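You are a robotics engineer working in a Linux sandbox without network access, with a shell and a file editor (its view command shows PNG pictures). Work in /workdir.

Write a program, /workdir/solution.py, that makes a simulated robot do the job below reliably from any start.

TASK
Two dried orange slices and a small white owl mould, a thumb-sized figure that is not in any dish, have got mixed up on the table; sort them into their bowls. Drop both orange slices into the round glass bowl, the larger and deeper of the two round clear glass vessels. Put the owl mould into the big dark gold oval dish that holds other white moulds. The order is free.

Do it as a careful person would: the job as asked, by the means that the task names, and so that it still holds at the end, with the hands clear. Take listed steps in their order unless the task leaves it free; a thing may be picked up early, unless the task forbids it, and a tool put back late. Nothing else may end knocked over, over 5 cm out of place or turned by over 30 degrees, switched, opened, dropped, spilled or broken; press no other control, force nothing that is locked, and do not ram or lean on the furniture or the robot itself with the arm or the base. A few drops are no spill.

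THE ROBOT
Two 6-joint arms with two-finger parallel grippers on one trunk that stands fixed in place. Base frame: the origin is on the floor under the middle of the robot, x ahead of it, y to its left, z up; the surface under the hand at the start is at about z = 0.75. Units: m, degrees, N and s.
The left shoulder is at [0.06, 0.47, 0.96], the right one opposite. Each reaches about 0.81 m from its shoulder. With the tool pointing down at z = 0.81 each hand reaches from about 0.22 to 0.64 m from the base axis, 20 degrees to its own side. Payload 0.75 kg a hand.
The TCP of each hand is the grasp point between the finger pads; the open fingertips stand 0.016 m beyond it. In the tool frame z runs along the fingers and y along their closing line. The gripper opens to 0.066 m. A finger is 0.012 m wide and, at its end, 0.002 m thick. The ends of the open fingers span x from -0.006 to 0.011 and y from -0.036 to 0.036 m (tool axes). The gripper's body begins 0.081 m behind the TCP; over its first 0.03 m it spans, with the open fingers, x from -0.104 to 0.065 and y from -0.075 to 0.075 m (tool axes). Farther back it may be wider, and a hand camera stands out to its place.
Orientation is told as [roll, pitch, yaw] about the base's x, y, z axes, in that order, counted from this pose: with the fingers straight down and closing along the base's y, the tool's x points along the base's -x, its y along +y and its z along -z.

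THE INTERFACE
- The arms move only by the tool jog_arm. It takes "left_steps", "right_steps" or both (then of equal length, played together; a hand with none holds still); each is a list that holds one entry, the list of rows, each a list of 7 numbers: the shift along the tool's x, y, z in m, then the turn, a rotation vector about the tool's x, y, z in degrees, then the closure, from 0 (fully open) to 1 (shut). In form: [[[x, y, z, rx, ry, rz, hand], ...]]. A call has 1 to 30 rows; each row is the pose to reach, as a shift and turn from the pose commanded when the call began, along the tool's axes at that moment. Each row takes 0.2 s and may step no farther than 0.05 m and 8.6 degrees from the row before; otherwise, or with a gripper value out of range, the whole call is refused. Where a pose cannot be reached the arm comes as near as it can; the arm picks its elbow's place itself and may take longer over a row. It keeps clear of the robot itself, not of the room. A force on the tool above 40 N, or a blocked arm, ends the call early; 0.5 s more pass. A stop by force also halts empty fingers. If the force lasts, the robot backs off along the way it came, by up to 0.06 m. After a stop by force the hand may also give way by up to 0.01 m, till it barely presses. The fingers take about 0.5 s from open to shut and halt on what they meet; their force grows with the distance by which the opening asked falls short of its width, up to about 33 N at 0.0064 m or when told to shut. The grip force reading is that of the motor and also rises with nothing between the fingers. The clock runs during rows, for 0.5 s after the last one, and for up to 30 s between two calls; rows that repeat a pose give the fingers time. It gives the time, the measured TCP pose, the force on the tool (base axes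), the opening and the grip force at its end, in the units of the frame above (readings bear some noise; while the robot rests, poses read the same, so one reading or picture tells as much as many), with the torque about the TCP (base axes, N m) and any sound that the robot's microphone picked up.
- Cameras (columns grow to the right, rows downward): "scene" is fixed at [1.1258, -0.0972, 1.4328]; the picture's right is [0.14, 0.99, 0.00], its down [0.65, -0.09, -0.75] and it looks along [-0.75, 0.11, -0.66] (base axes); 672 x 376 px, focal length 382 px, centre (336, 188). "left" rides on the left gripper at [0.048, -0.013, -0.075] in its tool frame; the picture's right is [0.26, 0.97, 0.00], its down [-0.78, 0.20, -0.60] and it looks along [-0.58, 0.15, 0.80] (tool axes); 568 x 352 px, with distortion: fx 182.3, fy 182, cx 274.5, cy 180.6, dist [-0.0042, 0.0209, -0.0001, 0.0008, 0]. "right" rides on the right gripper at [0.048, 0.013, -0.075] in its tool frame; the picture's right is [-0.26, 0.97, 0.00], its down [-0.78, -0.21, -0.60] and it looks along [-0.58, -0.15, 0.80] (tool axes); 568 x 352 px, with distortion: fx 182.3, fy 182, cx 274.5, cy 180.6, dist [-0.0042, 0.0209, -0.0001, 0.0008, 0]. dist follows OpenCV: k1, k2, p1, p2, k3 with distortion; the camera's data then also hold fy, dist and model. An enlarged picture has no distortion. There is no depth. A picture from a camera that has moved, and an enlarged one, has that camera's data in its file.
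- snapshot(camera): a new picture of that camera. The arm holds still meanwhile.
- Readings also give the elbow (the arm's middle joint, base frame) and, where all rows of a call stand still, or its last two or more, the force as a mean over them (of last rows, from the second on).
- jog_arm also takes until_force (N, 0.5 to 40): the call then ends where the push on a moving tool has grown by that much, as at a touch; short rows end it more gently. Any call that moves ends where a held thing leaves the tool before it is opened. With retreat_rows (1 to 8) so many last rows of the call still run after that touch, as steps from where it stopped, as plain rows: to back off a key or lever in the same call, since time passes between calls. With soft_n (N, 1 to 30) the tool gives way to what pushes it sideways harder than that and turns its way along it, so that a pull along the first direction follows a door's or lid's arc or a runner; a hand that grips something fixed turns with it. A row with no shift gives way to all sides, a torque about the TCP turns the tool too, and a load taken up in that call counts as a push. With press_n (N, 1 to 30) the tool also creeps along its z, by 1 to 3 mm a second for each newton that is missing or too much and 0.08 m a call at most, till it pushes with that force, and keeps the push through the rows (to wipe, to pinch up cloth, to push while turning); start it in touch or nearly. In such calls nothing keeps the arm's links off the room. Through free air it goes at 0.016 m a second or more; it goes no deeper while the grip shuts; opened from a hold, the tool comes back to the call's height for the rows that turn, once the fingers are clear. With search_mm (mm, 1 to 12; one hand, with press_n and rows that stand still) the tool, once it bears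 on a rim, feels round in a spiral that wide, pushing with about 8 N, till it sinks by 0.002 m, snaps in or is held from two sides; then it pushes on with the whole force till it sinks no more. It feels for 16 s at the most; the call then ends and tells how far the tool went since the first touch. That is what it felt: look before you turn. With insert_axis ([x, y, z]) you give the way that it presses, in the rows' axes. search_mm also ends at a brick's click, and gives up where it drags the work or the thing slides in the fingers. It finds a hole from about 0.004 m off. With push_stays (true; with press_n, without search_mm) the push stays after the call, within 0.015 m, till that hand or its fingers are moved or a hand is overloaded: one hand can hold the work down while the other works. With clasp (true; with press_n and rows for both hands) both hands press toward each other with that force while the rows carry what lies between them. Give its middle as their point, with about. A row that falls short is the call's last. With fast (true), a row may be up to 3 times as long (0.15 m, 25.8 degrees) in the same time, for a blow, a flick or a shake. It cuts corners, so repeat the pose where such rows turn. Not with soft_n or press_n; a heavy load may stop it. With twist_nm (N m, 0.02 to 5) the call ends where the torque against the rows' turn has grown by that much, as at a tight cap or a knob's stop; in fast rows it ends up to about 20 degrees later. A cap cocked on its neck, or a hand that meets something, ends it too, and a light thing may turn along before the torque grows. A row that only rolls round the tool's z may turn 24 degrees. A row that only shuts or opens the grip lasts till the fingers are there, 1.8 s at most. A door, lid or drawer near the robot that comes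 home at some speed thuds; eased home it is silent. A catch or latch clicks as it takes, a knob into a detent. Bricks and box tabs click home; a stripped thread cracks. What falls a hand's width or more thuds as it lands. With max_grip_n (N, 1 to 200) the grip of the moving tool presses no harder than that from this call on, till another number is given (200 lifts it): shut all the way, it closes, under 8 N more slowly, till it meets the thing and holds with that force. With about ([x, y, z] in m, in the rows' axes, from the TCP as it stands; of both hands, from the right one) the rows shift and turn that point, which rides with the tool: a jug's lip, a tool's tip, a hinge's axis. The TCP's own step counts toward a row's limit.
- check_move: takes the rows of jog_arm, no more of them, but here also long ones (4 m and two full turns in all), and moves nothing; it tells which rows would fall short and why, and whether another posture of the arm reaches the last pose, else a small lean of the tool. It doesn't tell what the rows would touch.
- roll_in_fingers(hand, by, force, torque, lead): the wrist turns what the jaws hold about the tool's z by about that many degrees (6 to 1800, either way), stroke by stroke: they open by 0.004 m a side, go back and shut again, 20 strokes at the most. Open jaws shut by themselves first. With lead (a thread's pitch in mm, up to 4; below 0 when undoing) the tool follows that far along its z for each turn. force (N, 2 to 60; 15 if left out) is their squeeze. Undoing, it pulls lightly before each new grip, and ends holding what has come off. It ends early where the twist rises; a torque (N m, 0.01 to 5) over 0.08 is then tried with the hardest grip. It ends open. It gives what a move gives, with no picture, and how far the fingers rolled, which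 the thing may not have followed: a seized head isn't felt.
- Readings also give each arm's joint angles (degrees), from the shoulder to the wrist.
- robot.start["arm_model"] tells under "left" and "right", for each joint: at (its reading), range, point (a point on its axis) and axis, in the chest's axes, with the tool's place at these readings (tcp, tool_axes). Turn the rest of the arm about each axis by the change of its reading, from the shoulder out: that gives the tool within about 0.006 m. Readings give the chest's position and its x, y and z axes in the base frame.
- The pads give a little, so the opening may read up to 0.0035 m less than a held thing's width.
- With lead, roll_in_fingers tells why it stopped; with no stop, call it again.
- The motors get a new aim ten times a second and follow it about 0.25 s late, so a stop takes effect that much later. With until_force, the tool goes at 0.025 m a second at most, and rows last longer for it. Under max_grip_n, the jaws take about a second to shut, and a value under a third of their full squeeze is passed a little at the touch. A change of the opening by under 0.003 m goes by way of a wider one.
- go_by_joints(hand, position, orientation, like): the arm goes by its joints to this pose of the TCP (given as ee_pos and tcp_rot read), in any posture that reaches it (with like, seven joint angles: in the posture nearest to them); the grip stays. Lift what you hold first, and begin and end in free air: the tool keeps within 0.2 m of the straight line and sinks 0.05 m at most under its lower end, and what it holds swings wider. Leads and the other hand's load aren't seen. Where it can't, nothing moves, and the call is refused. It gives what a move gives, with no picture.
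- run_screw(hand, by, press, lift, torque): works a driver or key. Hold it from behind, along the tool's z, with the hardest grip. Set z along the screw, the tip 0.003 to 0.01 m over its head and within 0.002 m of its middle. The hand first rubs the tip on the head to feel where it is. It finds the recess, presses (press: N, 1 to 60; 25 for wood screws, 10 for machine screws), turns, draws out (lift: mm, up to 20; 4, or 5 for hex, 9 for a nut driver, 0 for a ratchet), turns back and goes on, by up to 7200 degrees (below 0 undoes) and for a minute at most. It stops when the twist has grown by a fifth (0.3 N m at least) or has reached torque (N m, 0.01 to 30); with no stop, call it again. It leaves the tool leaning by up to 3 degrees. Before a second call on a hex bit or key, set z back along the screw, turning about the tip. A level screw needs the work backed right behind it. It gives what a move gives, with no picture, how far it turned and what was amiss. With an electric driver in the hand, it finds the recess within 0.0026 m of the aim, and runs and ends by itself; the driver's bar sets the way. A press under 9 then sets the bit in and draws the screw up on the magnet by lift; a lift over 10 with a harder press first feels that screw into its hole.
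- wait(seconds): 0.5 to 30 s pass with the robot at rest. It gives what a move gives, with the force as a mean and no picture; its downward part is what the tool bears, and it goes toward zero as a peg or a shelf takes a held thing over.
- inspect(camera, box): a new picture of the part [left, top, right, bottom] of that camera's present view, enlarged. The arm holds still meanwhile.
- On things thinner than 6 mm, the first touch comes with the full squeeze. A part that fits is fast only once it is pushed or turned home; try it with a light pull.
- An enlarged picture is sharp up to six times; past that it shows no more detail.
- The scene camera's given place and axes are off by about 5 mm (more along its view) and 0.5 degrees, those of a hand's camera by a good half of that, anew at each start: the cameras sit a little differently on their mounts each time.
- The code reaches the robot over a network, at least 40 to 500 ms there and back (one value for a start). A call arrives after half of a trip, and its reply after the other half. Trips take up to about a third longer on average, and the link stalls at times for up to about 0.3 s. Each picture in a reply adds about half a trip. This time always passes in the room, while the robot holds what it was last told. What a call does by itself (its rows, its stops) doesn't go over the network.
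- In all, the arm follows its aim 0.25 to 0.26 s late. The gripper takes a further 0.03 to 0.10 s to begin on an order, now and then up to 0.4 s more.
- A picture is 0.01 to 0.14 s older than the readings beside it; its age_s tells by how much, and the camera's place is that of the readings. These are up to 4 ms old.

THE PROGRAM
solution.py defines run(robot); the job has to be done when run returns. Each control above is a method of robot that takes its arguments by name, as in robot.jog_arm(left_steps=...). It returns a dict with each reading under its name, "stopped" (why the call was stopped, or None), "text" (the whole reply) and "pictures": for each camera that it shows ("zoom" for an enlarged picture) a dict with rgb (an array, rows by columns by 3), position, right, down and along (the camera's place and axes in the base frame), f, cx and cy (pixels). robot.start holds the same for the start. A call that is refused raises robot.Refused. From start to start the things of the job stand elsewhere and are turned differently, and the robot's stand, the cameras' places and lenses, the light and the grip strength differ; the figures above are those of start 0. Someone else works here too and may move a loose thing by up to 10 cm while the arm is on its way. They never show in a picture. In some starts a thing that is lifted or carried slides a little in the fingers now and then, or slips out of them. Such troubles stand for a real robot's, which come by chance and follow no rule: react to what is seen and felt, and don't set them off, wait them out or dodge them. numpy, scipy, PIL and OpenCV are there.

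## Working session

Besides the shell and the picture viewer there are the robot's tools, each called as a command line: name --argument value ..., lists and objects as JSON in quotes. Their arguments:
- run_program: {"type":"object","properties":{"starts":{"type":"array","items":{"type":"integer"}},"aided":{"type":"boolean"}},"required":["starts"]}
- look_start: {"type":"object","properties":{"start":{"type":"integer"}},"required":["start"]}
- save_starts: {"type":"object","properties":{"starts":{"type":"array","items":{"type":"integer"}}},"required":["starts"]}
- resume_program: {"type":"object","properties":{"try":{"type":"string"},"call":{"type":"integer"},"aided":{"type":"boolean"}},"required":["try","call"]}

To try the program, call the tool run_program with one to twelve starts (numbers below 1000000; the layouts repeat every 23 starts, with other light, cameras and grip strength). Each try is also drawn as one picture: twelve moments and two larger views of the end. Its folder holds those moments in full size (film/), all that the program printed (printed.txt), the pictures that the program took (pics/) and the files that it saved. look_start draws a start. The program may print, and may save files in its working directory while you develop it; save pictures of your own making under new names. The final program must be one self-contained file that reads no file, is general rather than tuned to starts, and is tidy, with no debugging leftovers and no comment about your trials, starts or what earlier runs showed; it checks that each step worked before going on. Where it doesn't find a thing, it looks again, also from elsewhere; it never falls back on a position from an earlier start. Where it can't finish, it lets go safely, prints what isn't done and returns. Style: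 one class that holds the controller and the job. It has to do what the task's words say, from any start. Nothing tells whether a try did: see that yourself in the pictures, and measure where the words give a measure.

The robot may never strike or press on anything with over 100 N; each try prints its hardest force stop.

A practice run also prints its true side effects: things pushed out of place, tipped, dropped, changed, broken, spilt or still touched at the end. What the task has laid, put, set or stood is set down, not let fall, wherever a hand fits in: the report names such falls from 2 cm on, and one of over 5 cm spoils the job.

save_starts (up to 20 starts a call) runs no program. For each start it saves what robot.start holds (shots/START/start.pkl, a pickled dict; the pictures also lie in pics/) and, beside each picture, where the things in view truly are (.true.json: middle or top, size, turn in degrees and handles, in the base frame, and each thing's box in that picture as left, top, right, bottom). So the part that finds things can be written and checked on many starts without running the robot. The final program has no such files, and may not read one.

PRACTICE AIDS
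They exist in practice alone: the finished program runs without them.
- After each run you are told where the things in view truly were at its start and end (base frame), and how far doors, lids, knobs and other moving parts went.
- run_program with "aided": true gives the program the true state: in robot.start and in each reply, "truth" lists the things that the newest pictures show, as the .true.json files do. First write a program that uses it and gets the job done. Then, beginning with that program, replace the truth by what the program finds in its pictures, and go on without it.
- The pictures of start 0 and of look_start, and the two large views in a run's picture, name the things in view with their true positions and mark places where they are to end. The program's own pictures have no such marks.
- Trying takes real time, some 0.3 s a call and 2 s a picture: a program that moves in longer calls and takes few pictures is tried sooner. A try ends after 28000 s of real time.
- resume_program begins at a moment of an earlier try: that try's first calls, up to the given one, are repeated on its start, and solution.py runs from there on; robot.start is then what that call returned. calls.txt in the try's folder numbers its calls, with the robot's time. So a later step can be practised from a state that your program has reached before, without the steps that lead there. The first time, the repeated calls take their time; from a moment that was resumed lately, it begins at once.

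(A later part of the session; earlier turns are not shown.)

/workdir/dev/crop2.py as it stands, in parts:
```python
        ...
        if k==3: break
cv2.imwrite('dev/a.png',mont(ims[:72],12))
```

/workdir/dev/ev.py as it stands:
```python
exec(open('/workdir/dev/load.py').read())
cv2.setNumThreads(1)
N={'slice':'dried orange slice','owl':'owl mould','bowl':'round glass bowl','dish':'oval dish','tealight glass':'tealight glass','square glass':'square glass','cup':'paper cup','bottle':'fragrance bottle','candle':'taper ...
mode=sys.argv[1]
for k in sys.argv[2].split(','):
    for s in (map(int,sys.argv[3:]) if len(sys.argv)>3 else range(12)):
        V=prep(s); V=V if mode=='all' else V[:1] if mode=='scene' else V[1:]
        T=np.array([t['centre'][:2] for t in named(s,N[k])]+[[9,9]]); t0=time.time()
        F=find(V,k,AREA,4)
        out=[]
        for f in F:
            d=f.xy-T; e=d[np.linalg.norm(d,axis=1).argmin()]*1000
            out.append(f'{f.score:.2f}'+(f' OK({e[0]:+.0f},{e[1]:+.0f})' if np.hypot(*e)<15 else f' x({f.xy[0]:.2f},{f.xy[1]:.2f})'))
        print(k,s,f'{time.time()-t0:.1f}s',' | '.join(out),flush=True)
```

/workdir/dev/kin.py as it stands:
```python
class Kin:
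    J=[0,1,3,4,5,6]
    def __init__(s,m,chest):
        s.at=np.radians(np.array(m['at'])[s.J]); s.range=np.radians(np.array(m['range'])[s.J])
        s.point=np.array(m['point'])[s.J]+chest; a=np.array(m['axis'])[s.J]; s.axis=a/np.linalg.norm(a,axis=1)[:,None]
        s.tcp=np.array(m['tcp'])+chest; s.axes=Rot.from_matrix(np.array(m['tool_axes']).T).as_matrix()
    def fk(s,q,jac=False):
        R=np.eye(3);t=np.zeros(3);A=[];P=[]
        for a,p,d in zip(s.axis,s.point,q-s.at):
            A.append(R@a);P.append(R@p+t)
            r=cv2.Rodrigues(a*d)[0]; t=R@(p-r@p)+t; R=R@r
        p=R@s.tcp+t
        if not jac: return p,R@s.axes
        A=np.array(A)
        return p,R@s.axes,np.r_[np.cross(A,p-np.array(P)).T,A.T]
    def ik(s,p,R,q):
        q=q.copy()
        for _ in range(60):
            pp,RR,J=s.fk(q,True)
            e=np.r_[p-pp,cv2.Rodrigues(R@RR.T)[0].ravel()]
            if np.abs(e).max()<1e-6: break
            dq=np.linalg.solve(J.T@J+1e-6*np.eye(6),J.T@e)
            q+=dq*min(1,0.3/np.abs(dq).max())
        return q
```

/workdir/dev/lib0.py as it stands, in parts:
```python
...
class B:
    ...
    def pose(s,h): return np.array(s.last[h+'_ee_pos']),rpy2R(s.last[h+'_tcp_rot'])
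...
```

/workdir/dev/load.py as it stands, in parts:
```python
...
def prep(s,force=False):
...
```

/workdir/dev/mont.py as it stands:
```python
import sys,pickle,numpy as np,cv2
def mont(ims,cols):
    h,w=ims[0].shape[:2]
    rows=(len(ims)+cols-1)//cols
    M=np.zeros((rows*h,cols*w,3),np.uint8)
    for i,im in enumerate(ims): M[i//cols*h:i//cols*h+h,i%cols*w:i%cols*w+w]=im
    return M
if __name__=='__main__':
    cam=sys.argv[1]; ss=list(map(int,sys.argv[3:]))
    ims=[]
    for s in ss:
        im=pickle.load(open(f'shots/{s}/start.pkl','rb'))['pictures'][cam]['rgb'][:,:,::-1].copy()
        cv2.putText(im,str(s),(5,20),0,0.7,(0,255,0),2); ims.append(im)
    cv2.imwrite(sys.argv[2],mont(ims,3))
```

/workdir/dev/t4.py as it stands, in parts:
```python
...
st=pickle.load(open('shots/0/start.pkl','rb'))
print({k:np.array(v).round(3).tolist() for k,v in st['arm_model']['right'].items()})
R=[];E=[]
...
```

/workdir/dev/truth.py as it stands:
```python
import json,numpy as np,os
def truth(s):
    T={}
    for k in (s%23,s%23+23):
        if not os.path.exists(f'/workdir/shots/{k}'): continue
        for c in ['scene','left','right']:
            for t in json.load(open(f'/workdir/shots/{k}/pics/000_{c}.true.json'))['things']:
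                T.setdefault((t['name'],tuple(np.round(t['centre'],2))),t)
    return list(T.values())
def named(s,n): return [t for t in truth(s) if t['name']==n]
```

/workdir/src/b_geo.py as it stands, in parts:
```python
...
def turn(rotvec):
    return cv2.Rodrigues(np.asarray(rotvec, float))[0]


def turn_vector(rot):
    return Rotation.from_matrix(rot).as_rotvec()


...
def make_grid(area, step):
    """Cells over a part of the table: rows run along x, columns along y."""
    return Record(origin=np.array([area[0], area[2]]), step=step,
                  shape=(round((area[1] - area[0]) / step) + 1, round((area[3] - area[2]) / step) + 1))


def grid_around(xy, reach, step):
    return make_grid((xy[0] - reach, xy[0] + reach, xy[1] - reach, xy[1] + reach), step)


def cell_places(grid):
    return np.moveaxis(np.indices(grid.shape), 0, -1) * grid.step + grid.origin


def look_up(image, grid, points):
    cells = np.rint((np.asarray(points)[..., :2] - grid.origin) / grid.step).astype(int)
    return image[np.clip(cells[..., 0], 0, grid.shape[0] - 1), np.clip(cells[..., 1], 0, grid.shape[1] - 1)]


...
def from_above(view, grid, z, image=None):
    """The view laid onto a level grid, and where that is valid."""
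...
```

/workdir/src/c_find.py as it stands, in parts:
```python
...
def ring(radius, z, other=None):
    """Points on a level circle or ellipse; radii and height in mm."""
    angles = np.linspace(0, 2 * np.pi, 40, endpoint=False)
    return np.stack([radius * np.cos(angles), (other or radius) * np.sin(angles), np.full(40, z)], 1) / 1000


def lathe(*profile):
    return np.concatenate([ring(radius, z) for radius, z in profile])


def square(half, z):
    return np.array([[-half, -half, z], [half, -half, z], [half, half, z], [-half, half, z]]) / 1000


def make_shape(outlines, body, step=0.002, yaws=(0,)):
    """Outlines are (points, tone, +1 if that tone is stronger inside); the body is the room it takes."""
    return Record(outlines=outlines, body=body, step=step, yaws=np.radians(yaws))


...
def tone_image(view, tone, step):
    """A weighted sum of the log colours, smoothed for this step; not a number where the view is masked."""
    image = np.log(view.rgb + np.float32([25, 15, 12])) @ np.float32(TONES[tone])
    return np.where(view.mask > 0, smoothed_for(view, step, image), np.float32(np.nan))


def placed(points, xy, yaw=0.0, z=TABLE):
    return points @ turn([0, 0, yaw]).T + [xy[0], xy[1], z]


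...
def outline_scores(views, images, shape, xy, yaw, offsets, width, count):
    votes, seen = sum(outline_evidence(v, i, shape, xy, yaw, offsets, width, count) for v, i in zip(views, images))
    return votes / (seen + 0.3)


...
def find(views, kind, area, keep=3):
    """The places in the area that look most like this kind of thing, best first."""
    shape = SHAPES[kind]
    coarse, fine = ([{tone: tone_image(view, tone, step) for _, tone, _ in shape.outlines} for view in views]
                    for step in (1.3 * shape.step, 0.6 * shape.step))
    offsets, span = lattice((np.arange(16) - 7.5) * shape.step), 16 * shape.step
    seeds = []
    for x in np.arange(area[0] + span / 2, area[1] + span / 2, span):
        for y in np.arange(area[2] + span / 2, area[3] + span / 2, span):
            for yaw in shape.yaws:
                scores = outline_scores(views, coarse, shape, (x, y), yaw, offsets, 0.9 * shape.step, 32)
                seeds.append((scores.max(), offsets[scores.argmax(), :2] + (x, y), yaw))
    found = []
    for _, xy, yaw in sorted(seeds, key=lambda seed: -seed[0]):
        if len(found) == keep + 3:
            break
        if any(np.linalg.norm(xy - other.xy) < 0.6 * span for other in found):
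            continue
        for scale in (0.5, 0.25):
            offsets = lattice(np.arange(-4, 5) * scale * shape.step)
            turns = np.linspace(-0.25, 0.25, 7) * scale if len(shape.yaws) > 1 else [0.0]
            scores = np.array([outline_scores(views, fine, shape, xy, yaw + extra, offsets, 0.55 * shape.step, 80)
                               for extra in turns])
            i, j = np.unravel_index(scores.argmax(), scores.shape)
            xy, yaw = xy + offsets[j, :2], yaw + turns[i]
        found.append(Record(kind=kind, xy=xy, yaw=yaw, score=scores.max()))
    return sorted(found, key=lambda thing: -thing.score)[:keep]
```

```bash
cd /workdir && sed -i "s/print({k:np.array(v).round(3).tolist() for k,v in st\['arm_model'\]\['right'\].items()})/print(st['arm_model']['right'])/" dev/t4.py && python3 dev/t4.py; head -c 3500 runs/005_start0/printed.txt
```

```text
{'at': [32.61, 14.46, 0.0, 80.74, -0.04, 85.63, 32.57], 'range': [[-175.0, 175.0], [-104.0, 70.0], [0.0, 0.0], [2.0, 178.0], [-175.0, 175.0], [-105.0, 126.0], [-175.0, 175.0]], 'point': [[0.06, -0.47, -0.0481], [0.06, -0.47, 0.0], [0.06, -0.47, 0.0], [0.1717, -0.3986, 0.2756], [0.3394, -0.2912, 0.2575], [0.4233, -0.2375, 0.2485], [0.4221, -0.2384, 0.1437]], 'axis': [[0.0, 0.0, 1.0], [-0.539, 0.8423, 0.0], [0.0, 0.0, 0.0], [-0.539, 0.8423, 0.0], [0.8389, 0.5367, -0.0906], [-0.539, 0.8423, -0.0007], [-0.0118, -0.0084, -0.9999]], 'slides': [False, False, False, False, False, False, False], 'tcp': [0.4211, -0.2392, 0.0487], 'tool_axes': [[-0.9999, 0.0001, 0.011], [0.0, 1.0, -0.0084], [-0.011, -0.0084, -0.9999]]}
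fk-read [ 0.   -0.05  0.  ] [0.26 0.26 0.34] [0.74 0.62 0.88]
0 1 44 fit [ 0.27 -0.1 ] res 0.17 range 0.0 0.7 r 0.23 0.52
0 -1 52 fit [-0.2 -0.1] res 0.14 range -0.51 0.15 r 0.23 0.54
1 1 72 fit [-0.05 -0.72] res 0.3 range -1.16 0.63 r 0.31 0.54
1 -1 24 fit [ -46.47 -207.72] res 0.08 range -1.76 -0.62 r 0.23 0.23
2 1 24 fit [19.52 89.17] res 0.25 range -0.46 0.66 r 0.23 0.23
2 -1 72 fit [-1.06 -1.47] res 0.55 range -2.37 0.74 r 0.31 0.54
3 1 48 fit [ 0.15 -0.09] res 0.12 range -0.04 0.4 r 0.23 0.54
3 -1 48 fit [-0.21 -0.65] res 0.13 range -0.5 0.14 r 0.31 0.52
4 1 72 fit [ 0.3  -0.44] res 0.29 range -0.43 1.19 r 0.23 0.52
4 -1 21 fit [-0.15  1.17] res 0.21 range -0.6 0.38 r 0.31 0.54
5 1 50 fit [ 0.23 -0.19] res 0.2 range -0.39 0.77 r 0.23 0.52
5 -1 46 fit [-0.34 -0.67] res 0.22 range -0.68 0.24 r 0.23 0.54
[[ 0.    0.    1.    1.    2.    2.    3.    3.    4.    4.    5.    5.    6.    6.    7.    7.    8.    8.    9.    9.   10.   10.   11.   11.  ]
 [ 1.    0.    1.    0.    1.    0.    1.    0.    1.    0.    1.    0.    1.    0.    1.    0.    1.    0.    1.    0.    1.    0.    1.    0.  ]
 [ 0.23  0.23  0.23  0.23  0.23  0.23  0.23  0.23  0.23  0.23  0.23  0.23  0.23  0.23  0.23  0.23  0.23  0.23  0.23  0.23  0.23  0.23  0.23  0.23]
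 [-1.76 -1.14 -1.47 -1.32 -1.55 -1.26 -1.47 -1.58 -1.13 -1.08 -1.55 -1.36 -0.62 -1.6  -1.05 -1.68 -1.37 -1.64 -1.37 -1.73 -1.45 -1.55 -1.72 -1.41]]
gbj                    4.2 q [49.62 14.4  85.56  0.03 82.49  5.26] fkerr 0.04 cmd-q [ 0.22 -2.19  0.07 -0.02 -0.29 -0.47] p [  1.5  -0.6 -15.6] tau [-0.09 -0.35 -5.16  0.07 -3.35  0.02]
wait                   5.8 q [49.78 14.35 85.65 -0.07 82.46  5.24] fkerr 0.07 cmd-q [ 0.06 -2.14 -0.01  0.08 -0.26 -0.44] p [  0.7  -0.3 -15.7] tau [-0.22 -0.1  -4.83  0.   -3.24  0.03]
wait                   7.5 q [49.79 14.31 85.7  -0.07 82.45  5.25] fkerr 0.07 cmd-q [ 0.05 -2.1  -0.07  0.08 -0.25 -0.45] p [  0.5  -0.4 -15.7] tau [-0.48  0.66 -2.23 -0.12 -1.91  0.06]
wait                   9.1 q [49.81 14.31 85.67 -0.07 82.48  5.27] fkerr 0.08 cmd-q [ 0.03 -2.1  -0.04  0.08 -0.28 -0.47] p [  0.4  -0.3 -15.5] tau [-0.36  0.96 -1.81 -0.03 -1.76  0.09]
[0, 0, -0.05]          10.1 q [49.78 14.33 92.52  0.04 73.59  4.82] fkerr 0.08 cmd-q [ 0.06 -0.08 -0.02 -0.04 -0.29 -0.03] p [-0.5 -1.1 -0.7] tau [-0.29 -2.48 -2.3  -0.27 -0.15 -0.01]
wait                   11.7 q [49.78 14.54 92.51  0.05 73.49  4.82] fkerr 0.09 cmd-q [ 0.06 -0.29 -0.02 -0.04 -0.19 -0.03] p [-0.3 -0.8 -2.2] tau [ 0.16 -2.16 -1.94  0.01 -0.04  0.03]
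wait                   13.4 q [49.78 14.52 92.65  0.05 73.38  4.82] fkerr 0.05 cmd-q [ 0.06 -0.27 -0.15 -0.04 -0.08 -0.03] p [-0.5 -1.  -2.7] tau [ 0.09 -1.92 -1.87 -0.06 -0.11  0.  ]
wait                   15.0 q [49.78 14.59 92.66  0.06 73.39  4.82] fkerr 0.06 cmd-q [ 0.06 -0.34 -0.17 -0.05 -0.09 -0.03] p [-0.6 -1.1 -3.3] tau [ 0.07 -1.66 -1.85 -0.1  -0.27 -0.02]
[0, 0, -0.003]         15.8 q [49.8  14.55 92.98  0.04 72.91  4.84] fkerr 0.09 cmd-q [ 0.04 -0.13 -0.13 -0.04 -0.14 -0.05] p [-0.6 -1.  -1.6] tau [ 0.57 -2.49 -2.81  0.15 -0.46 -0.04]
[0, 0, -0.003]         16.6 q [49.78 14.84 93.16  0.04 72.45  4.82] fkerr 0.05 cmd-q [ 0.06 -0.25  0.04 -0.04 -0.19 -0.03] p [-0.1 -0.6 -1.6] tau [-0.14 -2.63 -2.74 -0.14 -0.39  0.01]
[0, 0, -0.003]         17.5 q [49.82 15.04 93.49  0.03 71.82  4.86] fkerr 0.08 cmd-q [ 0.02 -0.27  0.06 -0.03 -0.09 -0.07] p [ 0.  -0.1 -1.7] tau [-0.5  -2.37 -2.4  -0.3  -0.23  0.03]
[0, 0, -0.003]         18.3 q [49.8  15.12 93.77  0.04 71.55  4.84] fkerr 0.06 cmd-q [ 0.04 -0.17  0.12 -0.04 -0.34 -0.05] p [-0.3 -0.6 -0.7] tau [-0.21 -2.57 -2.55 -0.15 -0.27  0.03]
[0, 0, 0.005]          19.1 q [49.77 15.11 93.82  0.06 71.71  4.81] fkerr 0.09 cmd-q [ 0.07 -0.47 -0.5  -0.05  0.37 -0.02] p [-0.7 -1.3 -5.9] tau [ 0.04  0.02  2.   -0.09  1.1  -0.01]
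[0, 0, 0.005]          20.0 q [49.82 15.07 93.79  0.02 72.49  4.77] fkerr 0.09 cmd-q [ 0.02 -0.71 -1.05 -0.01  0.46  0.02] p [ -2.5  -3.1 -10.4] tau [-0.24  2.02  4.64 -0.16  1.99  0.02]
[0, 0, 0.005]          20.8 q [49.78 15.1  93.23  0.05 73.42  4.72] fkerr 0.08 cmd-q [ 0.06 -1.01 -1.1  -0.04  0.41  0.07] p [ -2.6  -3.5 -12.8] tau [ 0.22  2.28  4.38  0.01  1.7  -0.02]
[0, 0, 0.005]          21.7 q [49.8  15.13 92.55  0.07 74.27  4.73] fkerr 0.05 cmd-q [ 0.04 -1.3  -1.03 -0.06  0.43  0.06] p [ -2.4  -3.  -14.6] tau [-0.23  2.78  4.33 -0.17  1.43 -0.01]
[0, 0, 0.005]          22.5 q [49.77 15.07 91.76  0.07 75.22  4.7 ] fkerr 0.04 cmd-q [ 0.07 -1.49 -0.87 -0.07  0.36  0.09] p [ -1.8  -2.6 -15.2] tau [ 0.23  2.76  3.64  0.01  0.95 -0.02]
[0, 0, 0.005]          23.3 q [49.76 15.03 91.25  0.1  76.07  4.68] fkerr 0.07 cmd-q [ 0.08 -1.68 -1.02 -0.09  0.39  0.11] p [ -2.1  -2.9 -17.3] tau [ 0.35  3.25  3.37  0.05  0.46 -0.01]
[0, 0, 0.005]          24.2 q [49.77 15.07 90.69  0.13 76.89  4.69] fkerr 0.07 cmd-q [ 0.07 -1.93 -1.13 -0.12  0.46  0.1 ] p [ -2.3  -2.9 -19.7] tau [ 0.16  3.25  3.
```

```bash
cd /workdir && cat > dev/t5.py <<'E'
exec(open('/workdir/dev/load.py').read())
ims=[]
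for s in (0,3,4,7,8,1):
    V=prep(s); v=V[0]; t=named(s,'oval dish')[0]; c=np.array(t['centre'][:2])
    d=find([v],'dish',(c[0]-.04,c[0]+.04,c[1]-.04,c[1]+.04),1)[0]
    g=grid_around(d.xy,0.17,0.001)
    im=from_above(v,g,0.754)[0][:,:,::-1].copy()
    for a,b,col in((115,68,(0,255,0)),(105,58,(255,255,0))):
        p=(placed(ring(a,0,b),d.xy,d.yaw)[:,:2]-g.origin)/g.step
        for q in p: cv2.circle(im,(int(q[1]),int(q[0])),1,col,-1)
    P=tone_image(v,'pale',0.003); fl=from_above(v,g,0.754,P)[0]
    inside=np.linalg.norm(cell_places(g)-d.xy,axis=2)<0.07
    print(s,np.degrees(d.yaw).round(),t['yaw'],np.nanpercentile(fl[inside],[10,25,50,75,90]),np.nanmedian(P))
    gr=np.repeat(np.clip(np.nan_to_num(fl-np.nanpercentile(fl[inside],25))*100+20,0,255).astype(np.uint8)[...,None],3,2)
    ims+=[im,gr]
cv2.imwrite('dev/a.png',mont(ims,4))
E
python3 dev/t5.py
```

```text
0 80.0 -100.0 [-0.426 -0.397 -0.328  1.305  1.681] 0.7311525
3 80.0 -100.0 [-0.242 -0.207 -0.15   0.885  1.693] 0.9018749
4 80.0 -100.0 [-0.258 -0.232 -0.149  1.774  2.034] 1.1120772
7 77.0 -100.0 [-0.421 -0.358 -0.253  0.874  1.63 ] 0.91589165
8 81.0 -100.0 [-0.238 -0.176 -0.11   0.829  1.483] 0.8847429
1 127.0 -55.0 [-0.158 -0.139  0.111  1.781  1.951] 0.84966767
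```

View /workdir/dev/a.png

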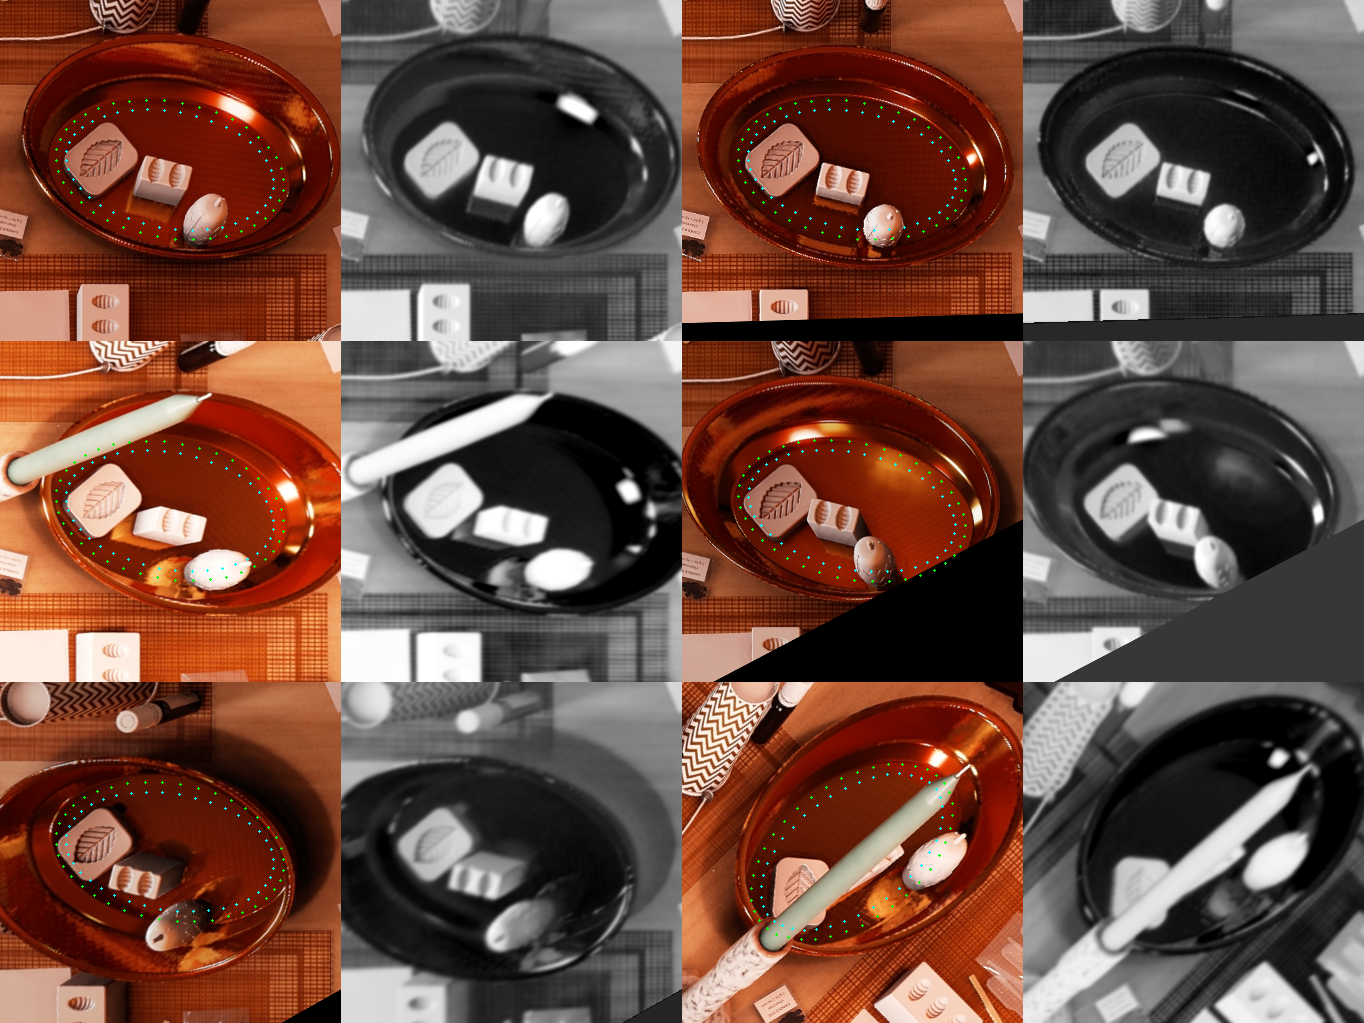

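```bash
cd /workdir && python3 - <<'E'
p='/workdir/src/c_find.py'; s=open(p).read()
a=s.index('def make_shape'); b=s.index('TONES = ')
s=s[:a]+'''def tiers(*profile):
    return [ring(radius, z) for radius, z in profile]


def make_shape(outlines, body, sure, step=0.002, yaws=(0,)):
    """Outlines are (points, tone, +1 if the tone is stronger inside); the body is a list of level tiers,
    each drawn over the one before; a score of `sure` or more counts as found."""
    return Record(outlines=outlines, body=body, sure=sure, step=step, yaws=np.radians(yaws))


OWL = lathe((13.5, 0), (15.3, 12), (16, 23), (14.9, 36), (13, 46), (10.5, 48))
BELLY = lathe(*[(np.sqrt(45 ** 2 - (z - 38) ** 2), z) for z in range(0, 71, 7)])
DISH_FLOOR = ring(116, 0, 70)
SHAPES = {
    "slice": make_shape([(ring(17.3, 4), "green", 1), (ring(13.5, 4), "green", -1)], tiers((21, 4)), 0.44),
    "owl": make_shape([(OWL, "pale", 1)], tiers((15, 57)), 0.6),
    "lying owl": make_shape([(OWL[:, ::-1] + [-0.024, 0, 0.015], "pale", 1)], [ring(32, 30, 18)], 0.6,
                            0.003, range(0, 180, 20)),
    "bowl": make_shape([(ring(29.6, 72), "light", 1), (ring(31.7, 72), "light", -1), (BELLY, "pale", 1)],
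                       tiers((46, 52), (43, 62), (38, 72)), 0.21, 0.0015),
    "dish": make_shape([(np.r_[ring(128, 0, 83), ring(153.5, 38, 105.5)], "red", 1)],
                       [ring(155, 39, 107), ring(140, 28, 93), ring(127, 14, 80), DISH_FLOOR], 0.42,
                       0.006, range(0, 180, 15)),
    "tealight glass": make_shape([(ring(24, 27), "light", 1), (ring(27, 27), "light", -1)], tiers((31, 28)), 0.3),
    "square glass": make_shape([(square(26.7, 58), "light", 1), (square(30, 58), "light", -1)], [square(30, 59)],
                               0.25, 0.0025, range(0, 90, 15)),
    "cup": make_shape([(lathe((33, 0), (23, 89)), "pale", 1)], tiers((34, 22), (31, 45), (29, 67), (26, 90)), 0.5,
                      0.004),
    "bottle": make_shape([(lathe((10.5, 47), (10.5, 64)), "pale", 1)], tiers((13, 65)), 0.55),
    "candle": make_shape([(lathe((10.5, 136), (9, 290), (2, 303)), "olive", 1),
                          (lathe((44.5, 1), (44.5, 6)), "pale", 1)], tiers((47, 25), (20, 137), (14, 312)), 0.38, 0.003),
}
'''+s[b:]
s=s.replace('''                scores = outline_scores(views, coarse, shape, (x, y), yaw, offsets, 0.9 * shape.step, 32)''','''                scores = outline_scores(views, coarse, shape, (x, y), yaw, offsets, 0.9 * shape.step, 32)''')
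open(p,'w').write(s)
E
cat > src/d_room.py <<'E'


# ---------------------------------------------------------------- room for the hand

ROOM = make_grid((-0.1, 0.95, -0.7, 0.7), 0.002)
MARGINS = np.array([-8, -4, 0, 3, 6, 9, 12, 16, 22]) / 1000
PLATFORM = np.array([[-0.1, -0.62, 0.086], [0.175, -0.62, 0.086], [0.175, 0.62, 0.086], [-0.1, 0.62, 0.086]])


def disc(radius):
    return cv2.getStructuringElement(cv2.MORPH_ELLIPSE, (2 * round(radius / ROOM.step) + 1,) * 2)


def drawn(body, xy=(0, 0), yaw=0.0):
    """Heights over the table of a body of tiers."""
    heights = np.zeros(ROOM.shape, np.float32)
    for tier in body:
        cells = (placed(tier, xy, yaw)[:, :2] - ROOM.origin) / ROOM.step
        cv2.fillConvexPoly(heights, np.rint(16 * cells[:, ::-1]).astype(np.int32), float(tier[0, 2]), shift=4)
    return heights


def covered(dish):
    """The cells that the dish's floor covers."""
    return drawn([DISH_FLOOR + UP], dish.xy, dish.yaw) > 0


def mould_heights(view, dish):
    """Whatever looks pale on the dish's floor, taken to be as tall as a mould."""
    pale, seen = from_above(view, ROOM, TABLE + 0.003, tone_image(view, "pale", 0.003))
    floor, seen = covered(dish), seen & np.isfinite(pale)
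    if not (floor & seen).any():
        return floor * np.float32(0.045)
    taken = floor & (~seen | (pale > np.percentile(pale[floor & seen], 25) + 0.8))
    return cv2.morphologyEx(taken.astype(np.uint8), cv2.MORPH_OPEN, disc(0.004)) * np.float32(0.045)


def litter_map(views):
    """How much each cell stands out from the table in all views, as sticks, wicks and pipettes do."""
    litter = np.full(ROOM.shape, np.nan, np.float32)
    for view in views:
        pale, seen = from_above(view, ROOM, TABLE + 0.004, tone_image(view, "pale", 0.005))
        seen &= np.isfinite(pale)
        pale = np.where(seen, pale, 0).astype(np.float32)
        ridges = cv2.morphologyEx(np.where(seen, pale, pale.max()), cv2.MORPH_TOPHAT, disc(0.012))
        litter = np.fmin(litter, np.where(seen, ridges, np.nan))
    return cv2.dilate(np.clip(np.nan_to_num(litter) / 0.15 - 1.5, 0, 1).astype(np.float32), disc(0.006))


def make_room(heights):
    """For each margin, the level that the hand must stay above."""
    grown = [(cv2.dilate if margin >= 0 else cv2.erode)(heights, disc(abs(margin))) for margin in MARGINS]
    return np.stack([np.where(h > 0, TABLE + h + margin, 0) for h, margin in zip(grown, MARGINS)], -1)


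def hand_points(opening):
    """Points on the outside of the fingers and the gripper's body, in tool axes."""
    points = []
    for z in np.arange(0.016, -0.075, -0.007):
        half, thick = np.interp(z, [-0.04, 0.016], [0.028, 0.007]), np.interp(z, [-0.04, 0.016], [0.029, 0.003])
        points += [[x, side * (opening / 2 + out), z] for side in (-1, 1)
                   for x, out in [(-half, 0), (half, 0), *((x, thick) for x in np.linspace(-half, half, 4))]]
    for x in np.linspace(-0.104, 0.068, 14):
        for y in np.linspace(-0.075, 0.075, 12):
            rim = abs(y) > 0.07 or not -0.1 < x < 0.06
            front = -0.072 if x > 0.025 and abs(y) < 0.04 else -0.081
            points += [[x, y, z] for z in ((front, -0.11, -0.14, -0.17) if rim else (front,))]
    return np.array(points)


def clearance(room, points):
    """The widest margin that each set of points keeps."""
    kept = (points[..., 2:] > look_up(room, ROOM, points)).all(-2).sum(-1)
    return np.r_[-0.02, MARGINS][kept]


def tool_axes(heading, lean):
    """Fingers down, leaning toward a heading by so many degrees; the closing line stays level."""
    return Rotation.from_euler("yz", [-lean, heading], degrees=True).as_matrix() @ DOWN


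# ---------------------------------------------------------------- the arm

JOINTS = [0, 1, 3, 4, 5, 6]
WRIST, REACH = 0.2, 0.58  # from the wrist to the TCP, and from the shoulder to the wrist
PLAY = np.radians([[-0.2, -2.1, -1.1, -0.2, -0.3, -0.3],  # how far a joint's aim leads it going down ...
                   [0.25, -0.1, 0.1, 0.15, 0.3, 0.25]])  # ... and going up in angle


def make_arm(start, hand):
    model, chest = start["arm_model"][hand], np.array(start["chest position"])
    axes = np.array(model["axis"])[JOINTS]
    return Record(at=np.radians(model["at"])[JOINTS], points=np.array(model["point"])[JOINTS] + chest,
                  axes=axes / np.linalg.norm(axes, axis=1, keepdims=True), tcp=np.array(model["tcp"]) + chest,
                  rot=Rotation.from_matrix(np.array(model["tool_axes"]).T).as_matrix(),
                  shoulder=np.array(model["point"][1]) + chest, aim=None, lead=PLAY.copy(), closure=0.0,
                  error=np.zeros(6), load=None)


def forward(arm, angles):
    """The TCP's position and axes at these joint angles, and their Jacobian."""
    rot, shift, axes, points = np.eye(3), np.zeros(3), [], []
    for axis, point, angle in zip(arm.axes, arm.points, angles - arm.at):
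        axes.append(rot @ axis)
        points.append(rot @ point + shift)
        step = turn(axis * angle)
        rot, shift = rot @ step, rot @ (point - step @ point) + shift
    pos = rot @ arm.tcp + shift
    return pos, rot @ arm.rot, np.r_[np.cross(axes, pos - np.array(points)).T, np.transpose(axes)]


def inverse(arm, pos, rot, angles):
    """The joint angles near the given ones that reach this pose."""
    for _ in range(40):
        now_pos, now_rot, jacobian = forward(arm, angles)
        error = np.r_[pos - now_pos, turn_vector(rot @ now_rot.T)]
        if np.abs(error).max() < 1e-5:
            break
        step = np.linalg.solve(jacobian.T @ jacobian + 1e-5 * np.eye(6), jacobian.T @ error)
        angles = angles + step * min(1, 0.2 / np.abs(step).max())
    return angles


def stretch(arm, pos, rot):
    return np.linalg.norm(pos - WRIST * rot[:, 2] - arm.shoulder, axis=-1)


def within_reach(arm, pos, rot, reach=REACH + 0.008):
    """The position drawn level toward the shoulder as far as the arm needs it."""
    out = pos - WRIST * rot[:, 2] - arm.shoulder
    span = np.sqrt(max(reach ** 2 - out[2] ** 2, 0.01))
    return pos - np.append(out[:2], 0) * max(0, 1 - span / np.linalg.norm(out[:2]))


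def bearing(arm, xy):
    return np.degrees(np.arctan2(*(np.asarray(xy)[:2] - arm.shoulder[:2])[::-1]))


def best_stance(arm, room, spots, points, leans, headings=None, penalty=None):
    """Of these TCP positions, leans and headings, the reachable stance that leaves the hand most room."""
    ahead = bearing(arm, spots.mean(0))
    turns = np.arange(-90, 91, 7.5) if headings is None else (np.asarray(headings) - ahead + 180) % 360 - 180
    best = Record(cost=np.inf)
    for lean in leans:
        for away in turns[np.abs(turns) <= 100]:
            rot = tool_axes(ahead + away, lean)
            far = np.maximum(stretch(arm, spots, rot), stretch(arm, spots + 0.04 * UP, rot))
            usable = spots[far < REACH]
            if len(usable):
                gaps = clearance(room, usable[:, None] + points @ rot.T)
                costs = (10 * np.exp(-gaps / 0.006) + (lean / 30) ** 2 + 0.5 * (away / 90) ** 2
                         + 20 * np.maximum(far[far < REACH] - 0.55, 0) + (penalty(usable, rot) if penalty else 0))
                k = costs.argmin()
                if costs[k] < best.cost:
                    best = Record(cost=costs[k], pos=usable[k], rot=rot, lean=lean, gap=gaps[k])
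    return best


def between(start, goal, share):
    """The pose that lies this share of the way from one pose to another."""
    return start[0] + share * (goal[0] - start[0]), turn(share * turn_vector(goal[1] @ start[1].T)) @ start[1]
E
cat > dev/t6.py <<'E'
exec(open('/workdir/dev/load.py').read())
ims=[]
for s in (0,2,4,7,8,9):
    V=prep(s); L=litter_map(V)
    im=from_above(V[0],ROOM,TABLE)[0][:,:,::-1].copy()
    im[...,0]=np.maximum(im[...,0],(L*255).astype(np.uint8)); im=cv2.resize(im[125:425,175:525],None,fx=1.8,fy=1.8); ims.append(im)
cv2.imwrite('dev/a.png',mont(ims,3))
E
python3 dev/t6.py; (python3 dev/ev.py scene 'square glass',owl,cup,bottle,'tealight glass' | cut -c1-90)
```

```text
square glass 0 4.3s 0.67 OK(+0,-1) | 0.36 x(0.70,0.05) | 0.31 x(0.29,-0.26) | 0.26 x(0.29,
square glass 1 3.9s 0.73 OK(-1,+2) | 0.39 x(0.77,0.30) | 0.35 x(0.25,0.41) | 0.34 x(0.21,0
square glass 2 4.4s 0.62 OK(-2,-1) | 0.37 x(0.42,0.46) | 0.33 x(0.18,0.44) | 0.32 x(0.77,0
square glass 3 4.9s 0.70 OK(+1,-1) | 0.50 x(0.80,0.30) | 0.48 x(0.83,0.12) | 0.46 x(0.49,0
square glass 4 3.8s 0.72 OK(-2,-1) | 0.35 x(0.28,0.42) | 0.35 x(0.21,0.36) | 0.35 x(0.25,0
square glass 5 3.0s 0.76 OK(-3,-1) | 0.42 x(0.80,0.09) | 0.34 x(0.26,0.44) | 0.33 x(0.28,0
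square glass 6 3.6s 0.75 OK(-1,+4) | 0.35 x(0.25,-0.43) | 0.32 x(0.85,0.09) | 0.31 x(0.29,
square glass 7 4.5s 0.74 OK(+1,+1) | 0.43 x(0.81,0.20) | 0.35 x(0.31,-0.49) | 0.35 x(0.33,
square glass 8 6.1s 0.41 x(0.36,0.25) | 0.37 x(0.54,-0.35) | 0.37 x(0.39,-0.36) | 0.34 x(0
square glass 9 6.4s 0.75 OK(+1,+1) | 0.47 x(0.81,0.08) | 0.46 x(0.34,0.16) | 0.38 x(0.84,0
square glass 10 4.8s 0.75 OK(+0,-1) | 0.39 x(0.82,0.08) | 0.38 x(0.80,0.14) | 0.31 x(0.68,
square glass 11 5.0s 0.76 OK(+2,-2) | 0.39 x(0.77,0.08) | 0.34 x(0.64,0.07) | 0.33 x(0.50,
owl 0 1.4s 0.64 OK(+0,+0) | 0.60 x(0.73,0.16) | 0.44 x(0.37,-0.11) | 0.41 x(0.50,0.07)
owl 1 0.9s 0.76 OK(-2,+2) | 0.63 x(0.61,0.35) | 0.52 x(0.56,0.33) | 0.45 x(0.74,0.32)
owl 2 0.7s 0.69 OK(-1,-2) | 0.63 x(0.68,0.11) | 0.44 x(0.64,0.06) | 0.41 x(0.64,0.08)
owl 3 0.9s 0.76 OK(+1,-2) | 0.68 x(0.73,0.21) | 0.43 x(0.81,0.12) | 0.41 x(0.68,0.16)
owl 4 0.6s 0.76 OK(-3,-2) | 0.60 x(0.62,0.16) | 0.58 x(0.47,0.11) | 0.49 x(0.52,-0.01)
owl 5 0.6s 0.75 OK(-3,-2) | 0.67 x(0.67,0.21) | 0.48 x(0.63,0.15) | 0.42 x(0.59,-0.04)
owl 6 0.7s 0.66 x(0.72,0.21) | 0.64 OK(-1,+2) | 0.45 x(0.69,0.15) | 0.44 x(0.86,0.30)
owl 7 0.7s 0.67 OK(+0,-1) | 0.44 x(0.73,0.21) | 0.43 x(0.66,0.13) | 0.41 x(0.68,0.11)
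owl 8 0.7s 0.61 OK(-2,+2) | 0.51 x(0.77,0.22) | 0.42 x(0.72,0.18) | 0.35 x(0.70,0.14)
owl 9 0.7s 0.69 OK(+3,+1) | 0.52 x(0.73,0.16) | 0.50 x(0.69,0.13) | 0.43 x(0.69,-0.09)
owl 10 0.7s 0.73 OK(+1,-3) | 0.53 x(0.69,-0.10) | 0.53 x(0.73,0.16) | 0.52 x(0.69,0.13)
owl 11 0.8s 0.66 OK(+2,-2) | 0.49 x(0.65,-0.10) | 0.47 x(0.68,0.16) | 0.47 x(0.64,0.13)
cup 0 0.2s 0.71 OK(+2,-2) | 0.59 x(0.88,0.26) | 0.39 x(0.85,-0.00) | 0.38 x(0.89,0.15)
cup 1 0.4s 0.71 OK(+2,+0) | 0.63 x(0.65,0.53) | 0.39 x(0.67,0.10) | 0.34 x(0.31,0.07)
cup 2 0.3s 0.65 OK(-0,-2) | 0.58 x(0.83,0.21) | 0.38 x(0.82,0.13) | 0.37 x(0.40,-0.05)
cup 3 0.4s 0.67 OK(+2,-2) | 0.38 x(0.46,0.05) | 0.35 x(0.73,0.03) | 0.35 x(0.83,0.12)
cup 4 0.2s 0.74 OK(-2,-2) | 0.65 x(0.78,0.26) | 0.33 x(0.50,0.33) | 0.33 x(0.71,-0.05)
cup 5 0.2s 0.73 OK(-2,-3) | 0.72 x(0.82,0.31) | 0.42 x(0.61,-0.07) | 0.36 x(0.40,0.05)
cup 6 0.3s 0.57 OK(+1,+1) | 0.55 x(0.88,0.31) | 0.44 x(0.66,-0.06) | 0.38 x(0.52,0.11)
cup 7 0.2s 0.73 OK(+2,-0) | 0.40 x(0.74,0.20) | 0.34 x(0.84,0.15) | 0.34 x(0.66,0.11)
cup 8 0.2s 0.34 x(0.33,0.38) | 0.34 x(0.33,-0.25) | 0.31 x(0.68,-0.09) | 0.31 x(0.78,0.41)
cup 9 0.2s 0.52 OK(+2,-1) | 0.39 x(0.67,0.09) | 0.36 x(0.59,-0.05) | 0.32 x(0.61,-0.14)
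cup 10 0.3s 0.65 OK(+0,-3) | 0.40 x(0.68,0.08) | 0.37 x(0.74,0.18) | 0.31 x(0.82,0.06)
cup 11 0.3s 0.67 OK(+2,-3) | 0.41 x(0.70,0.18) | 0.37 x(0.64,0.08) | 0.35 x(0.60,0.06)
bottle 0 1.3s 0.62 OK(-1,-4) | 0.54 x(0.69,0.07) | 0.54 x(0.63,-0.11) | 0.53 x(0.37,0.01)
bottle 1 1.1s 0.69 OK(+3,+0) | 0.57 x(0.77,0.17) | 0.57 x(0.70,0.17) | 0.51 x(0.57,0.32)
bottle 2 0.9s 0.70 OK(+1,-2) | 0.55 x(0.28,0.04) | 0.51 x(0.83,0.19) | 0.49 x(0.64,0.06)
bottle 3 1.2s 0.76 OK(+3,-3) | 0.58 x(0.40,0.10) | 0.51 x(0.68,0.13) | 0.51 x(0.69,0.16)
bottle 4 1.1s 0.66 OK(-1,-6) | 0.52 x(0.54,-0.05) | 0.49 x(0.48,0.09) | 0.47 x(0.63,0.08)
bottle 5 0.8s 0.71 OK(-3,-5) | 0.59 x(0.57,-0.02) | 0.57 x(0.48,0.05) | 0.51 x(0.30,0.13)
bottle 6 0.8s 0.70 OK(+0,-1) | 0.58 x(0.62,-0.01) | 0.48 x(0.54,0.07) | 0.45 x(0.73,0.18)
bottle 7 0.7s 0.61 OK(+1,-1) | 0.50 x(0.75,0.21) | 0.46 x(0.70,-0.04) | 0.45 x(0.45,0.13)
bottle 8 0.8s 0.57 OK(-1,+2) | 0.49 x(0.72,0.23) | 0.44 x(0.69,0.19) | 0.44 x(0.55,0.11)
bottle 9 0.7s 0.71 OK(+3,+1) | 0.53 x(0.69,0.15) | 0.46 x(0.68,0.12) | 0.46 x(0.73,0.16)
bottle 10 0.6s 0.70 OK(+2,-2) | 0.57 x(0.66,0.26) | 0.52 x(0.73,0.16) | 0.51 x(0.70,0.15)
bottle 11 0.7s 0.62 OK(+4,-1) | 0.50 x(0.68,0.16) | 0.48 x(0.65,0.15) | 0.42 x(0.64,-0.10)
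tealight glass 0 1.4s 0.63 OK(-2,+3) | 0.27 x(0.52,0.08) | 0.27 x(0.48,0.00) | 0.25 x(0.35
tealight glass 1 1.5s 0.25 x(0.67,0.49) | 0.23 x(0.18,0.37) | 0.23 x(0.51,0.05) | 0.21 x(0
tealight glass 2 2.1s 0.67 OK(-1,-2) | 0.35 x(0.81,0.22) | 0.23 x(0.45,0.09) | 0.23 x(0.82
tealight glass 3 1.1s 0.68 OK(+1,-1) | 0.30 x(0.31,-0.20) | 0.24 x(0.34,0.02) | 0.23 x(0.6
tealight glass 4 1.8s 0.66 x(0.40,-0.34) | 0.25 x(0.24,-0.15) | 0.24 x(0.58,0.10) | 0.22 x
tealight glass 5 2.1s 0.69 OK(-4,+2) | 0.23 x(0.85,0.31) | 0.21 x(0.87,0.34) | 0.18 x(0.88
tealight glass 6 0.8s 0.67 OK(-1,+7) | 0.29 x(0.88,0.28) | 0.23 x(0.36,-0.17) | 0.22 x(0.4
tealight glass 7 1.8s 0.52 OK(+1,+2) | 0.33 x(0.77,-0.49) | 0.30 x(0.48,0.06) | 0.24 x(0.5
tealight glass 8 1.9s 0.31 x(0.68,-0.00) | 0.27 x(0.56,0.08) | 0.19 x(0.50,-0.41) | 0.19 x
tealight glass 9 1.4s 0.68 OK(+1,+1) | 0.37 x(0.76,-0.55) | 0.26 x(0.35,-0.20) | 0.22 x(0.
tealight glass 10 2.4s 0.59 OK(-2,+2) | 0.36 x(0.76,-0.55) | 0.27 x(0.80,0.12) | 0.27 x(0.
tealight glass 11 2.5s 0.59 x(0.45,-0.34) | 0.39 x(0.71,-0.56) | 0.27 x(0.28,0.03) | 0.23 
```

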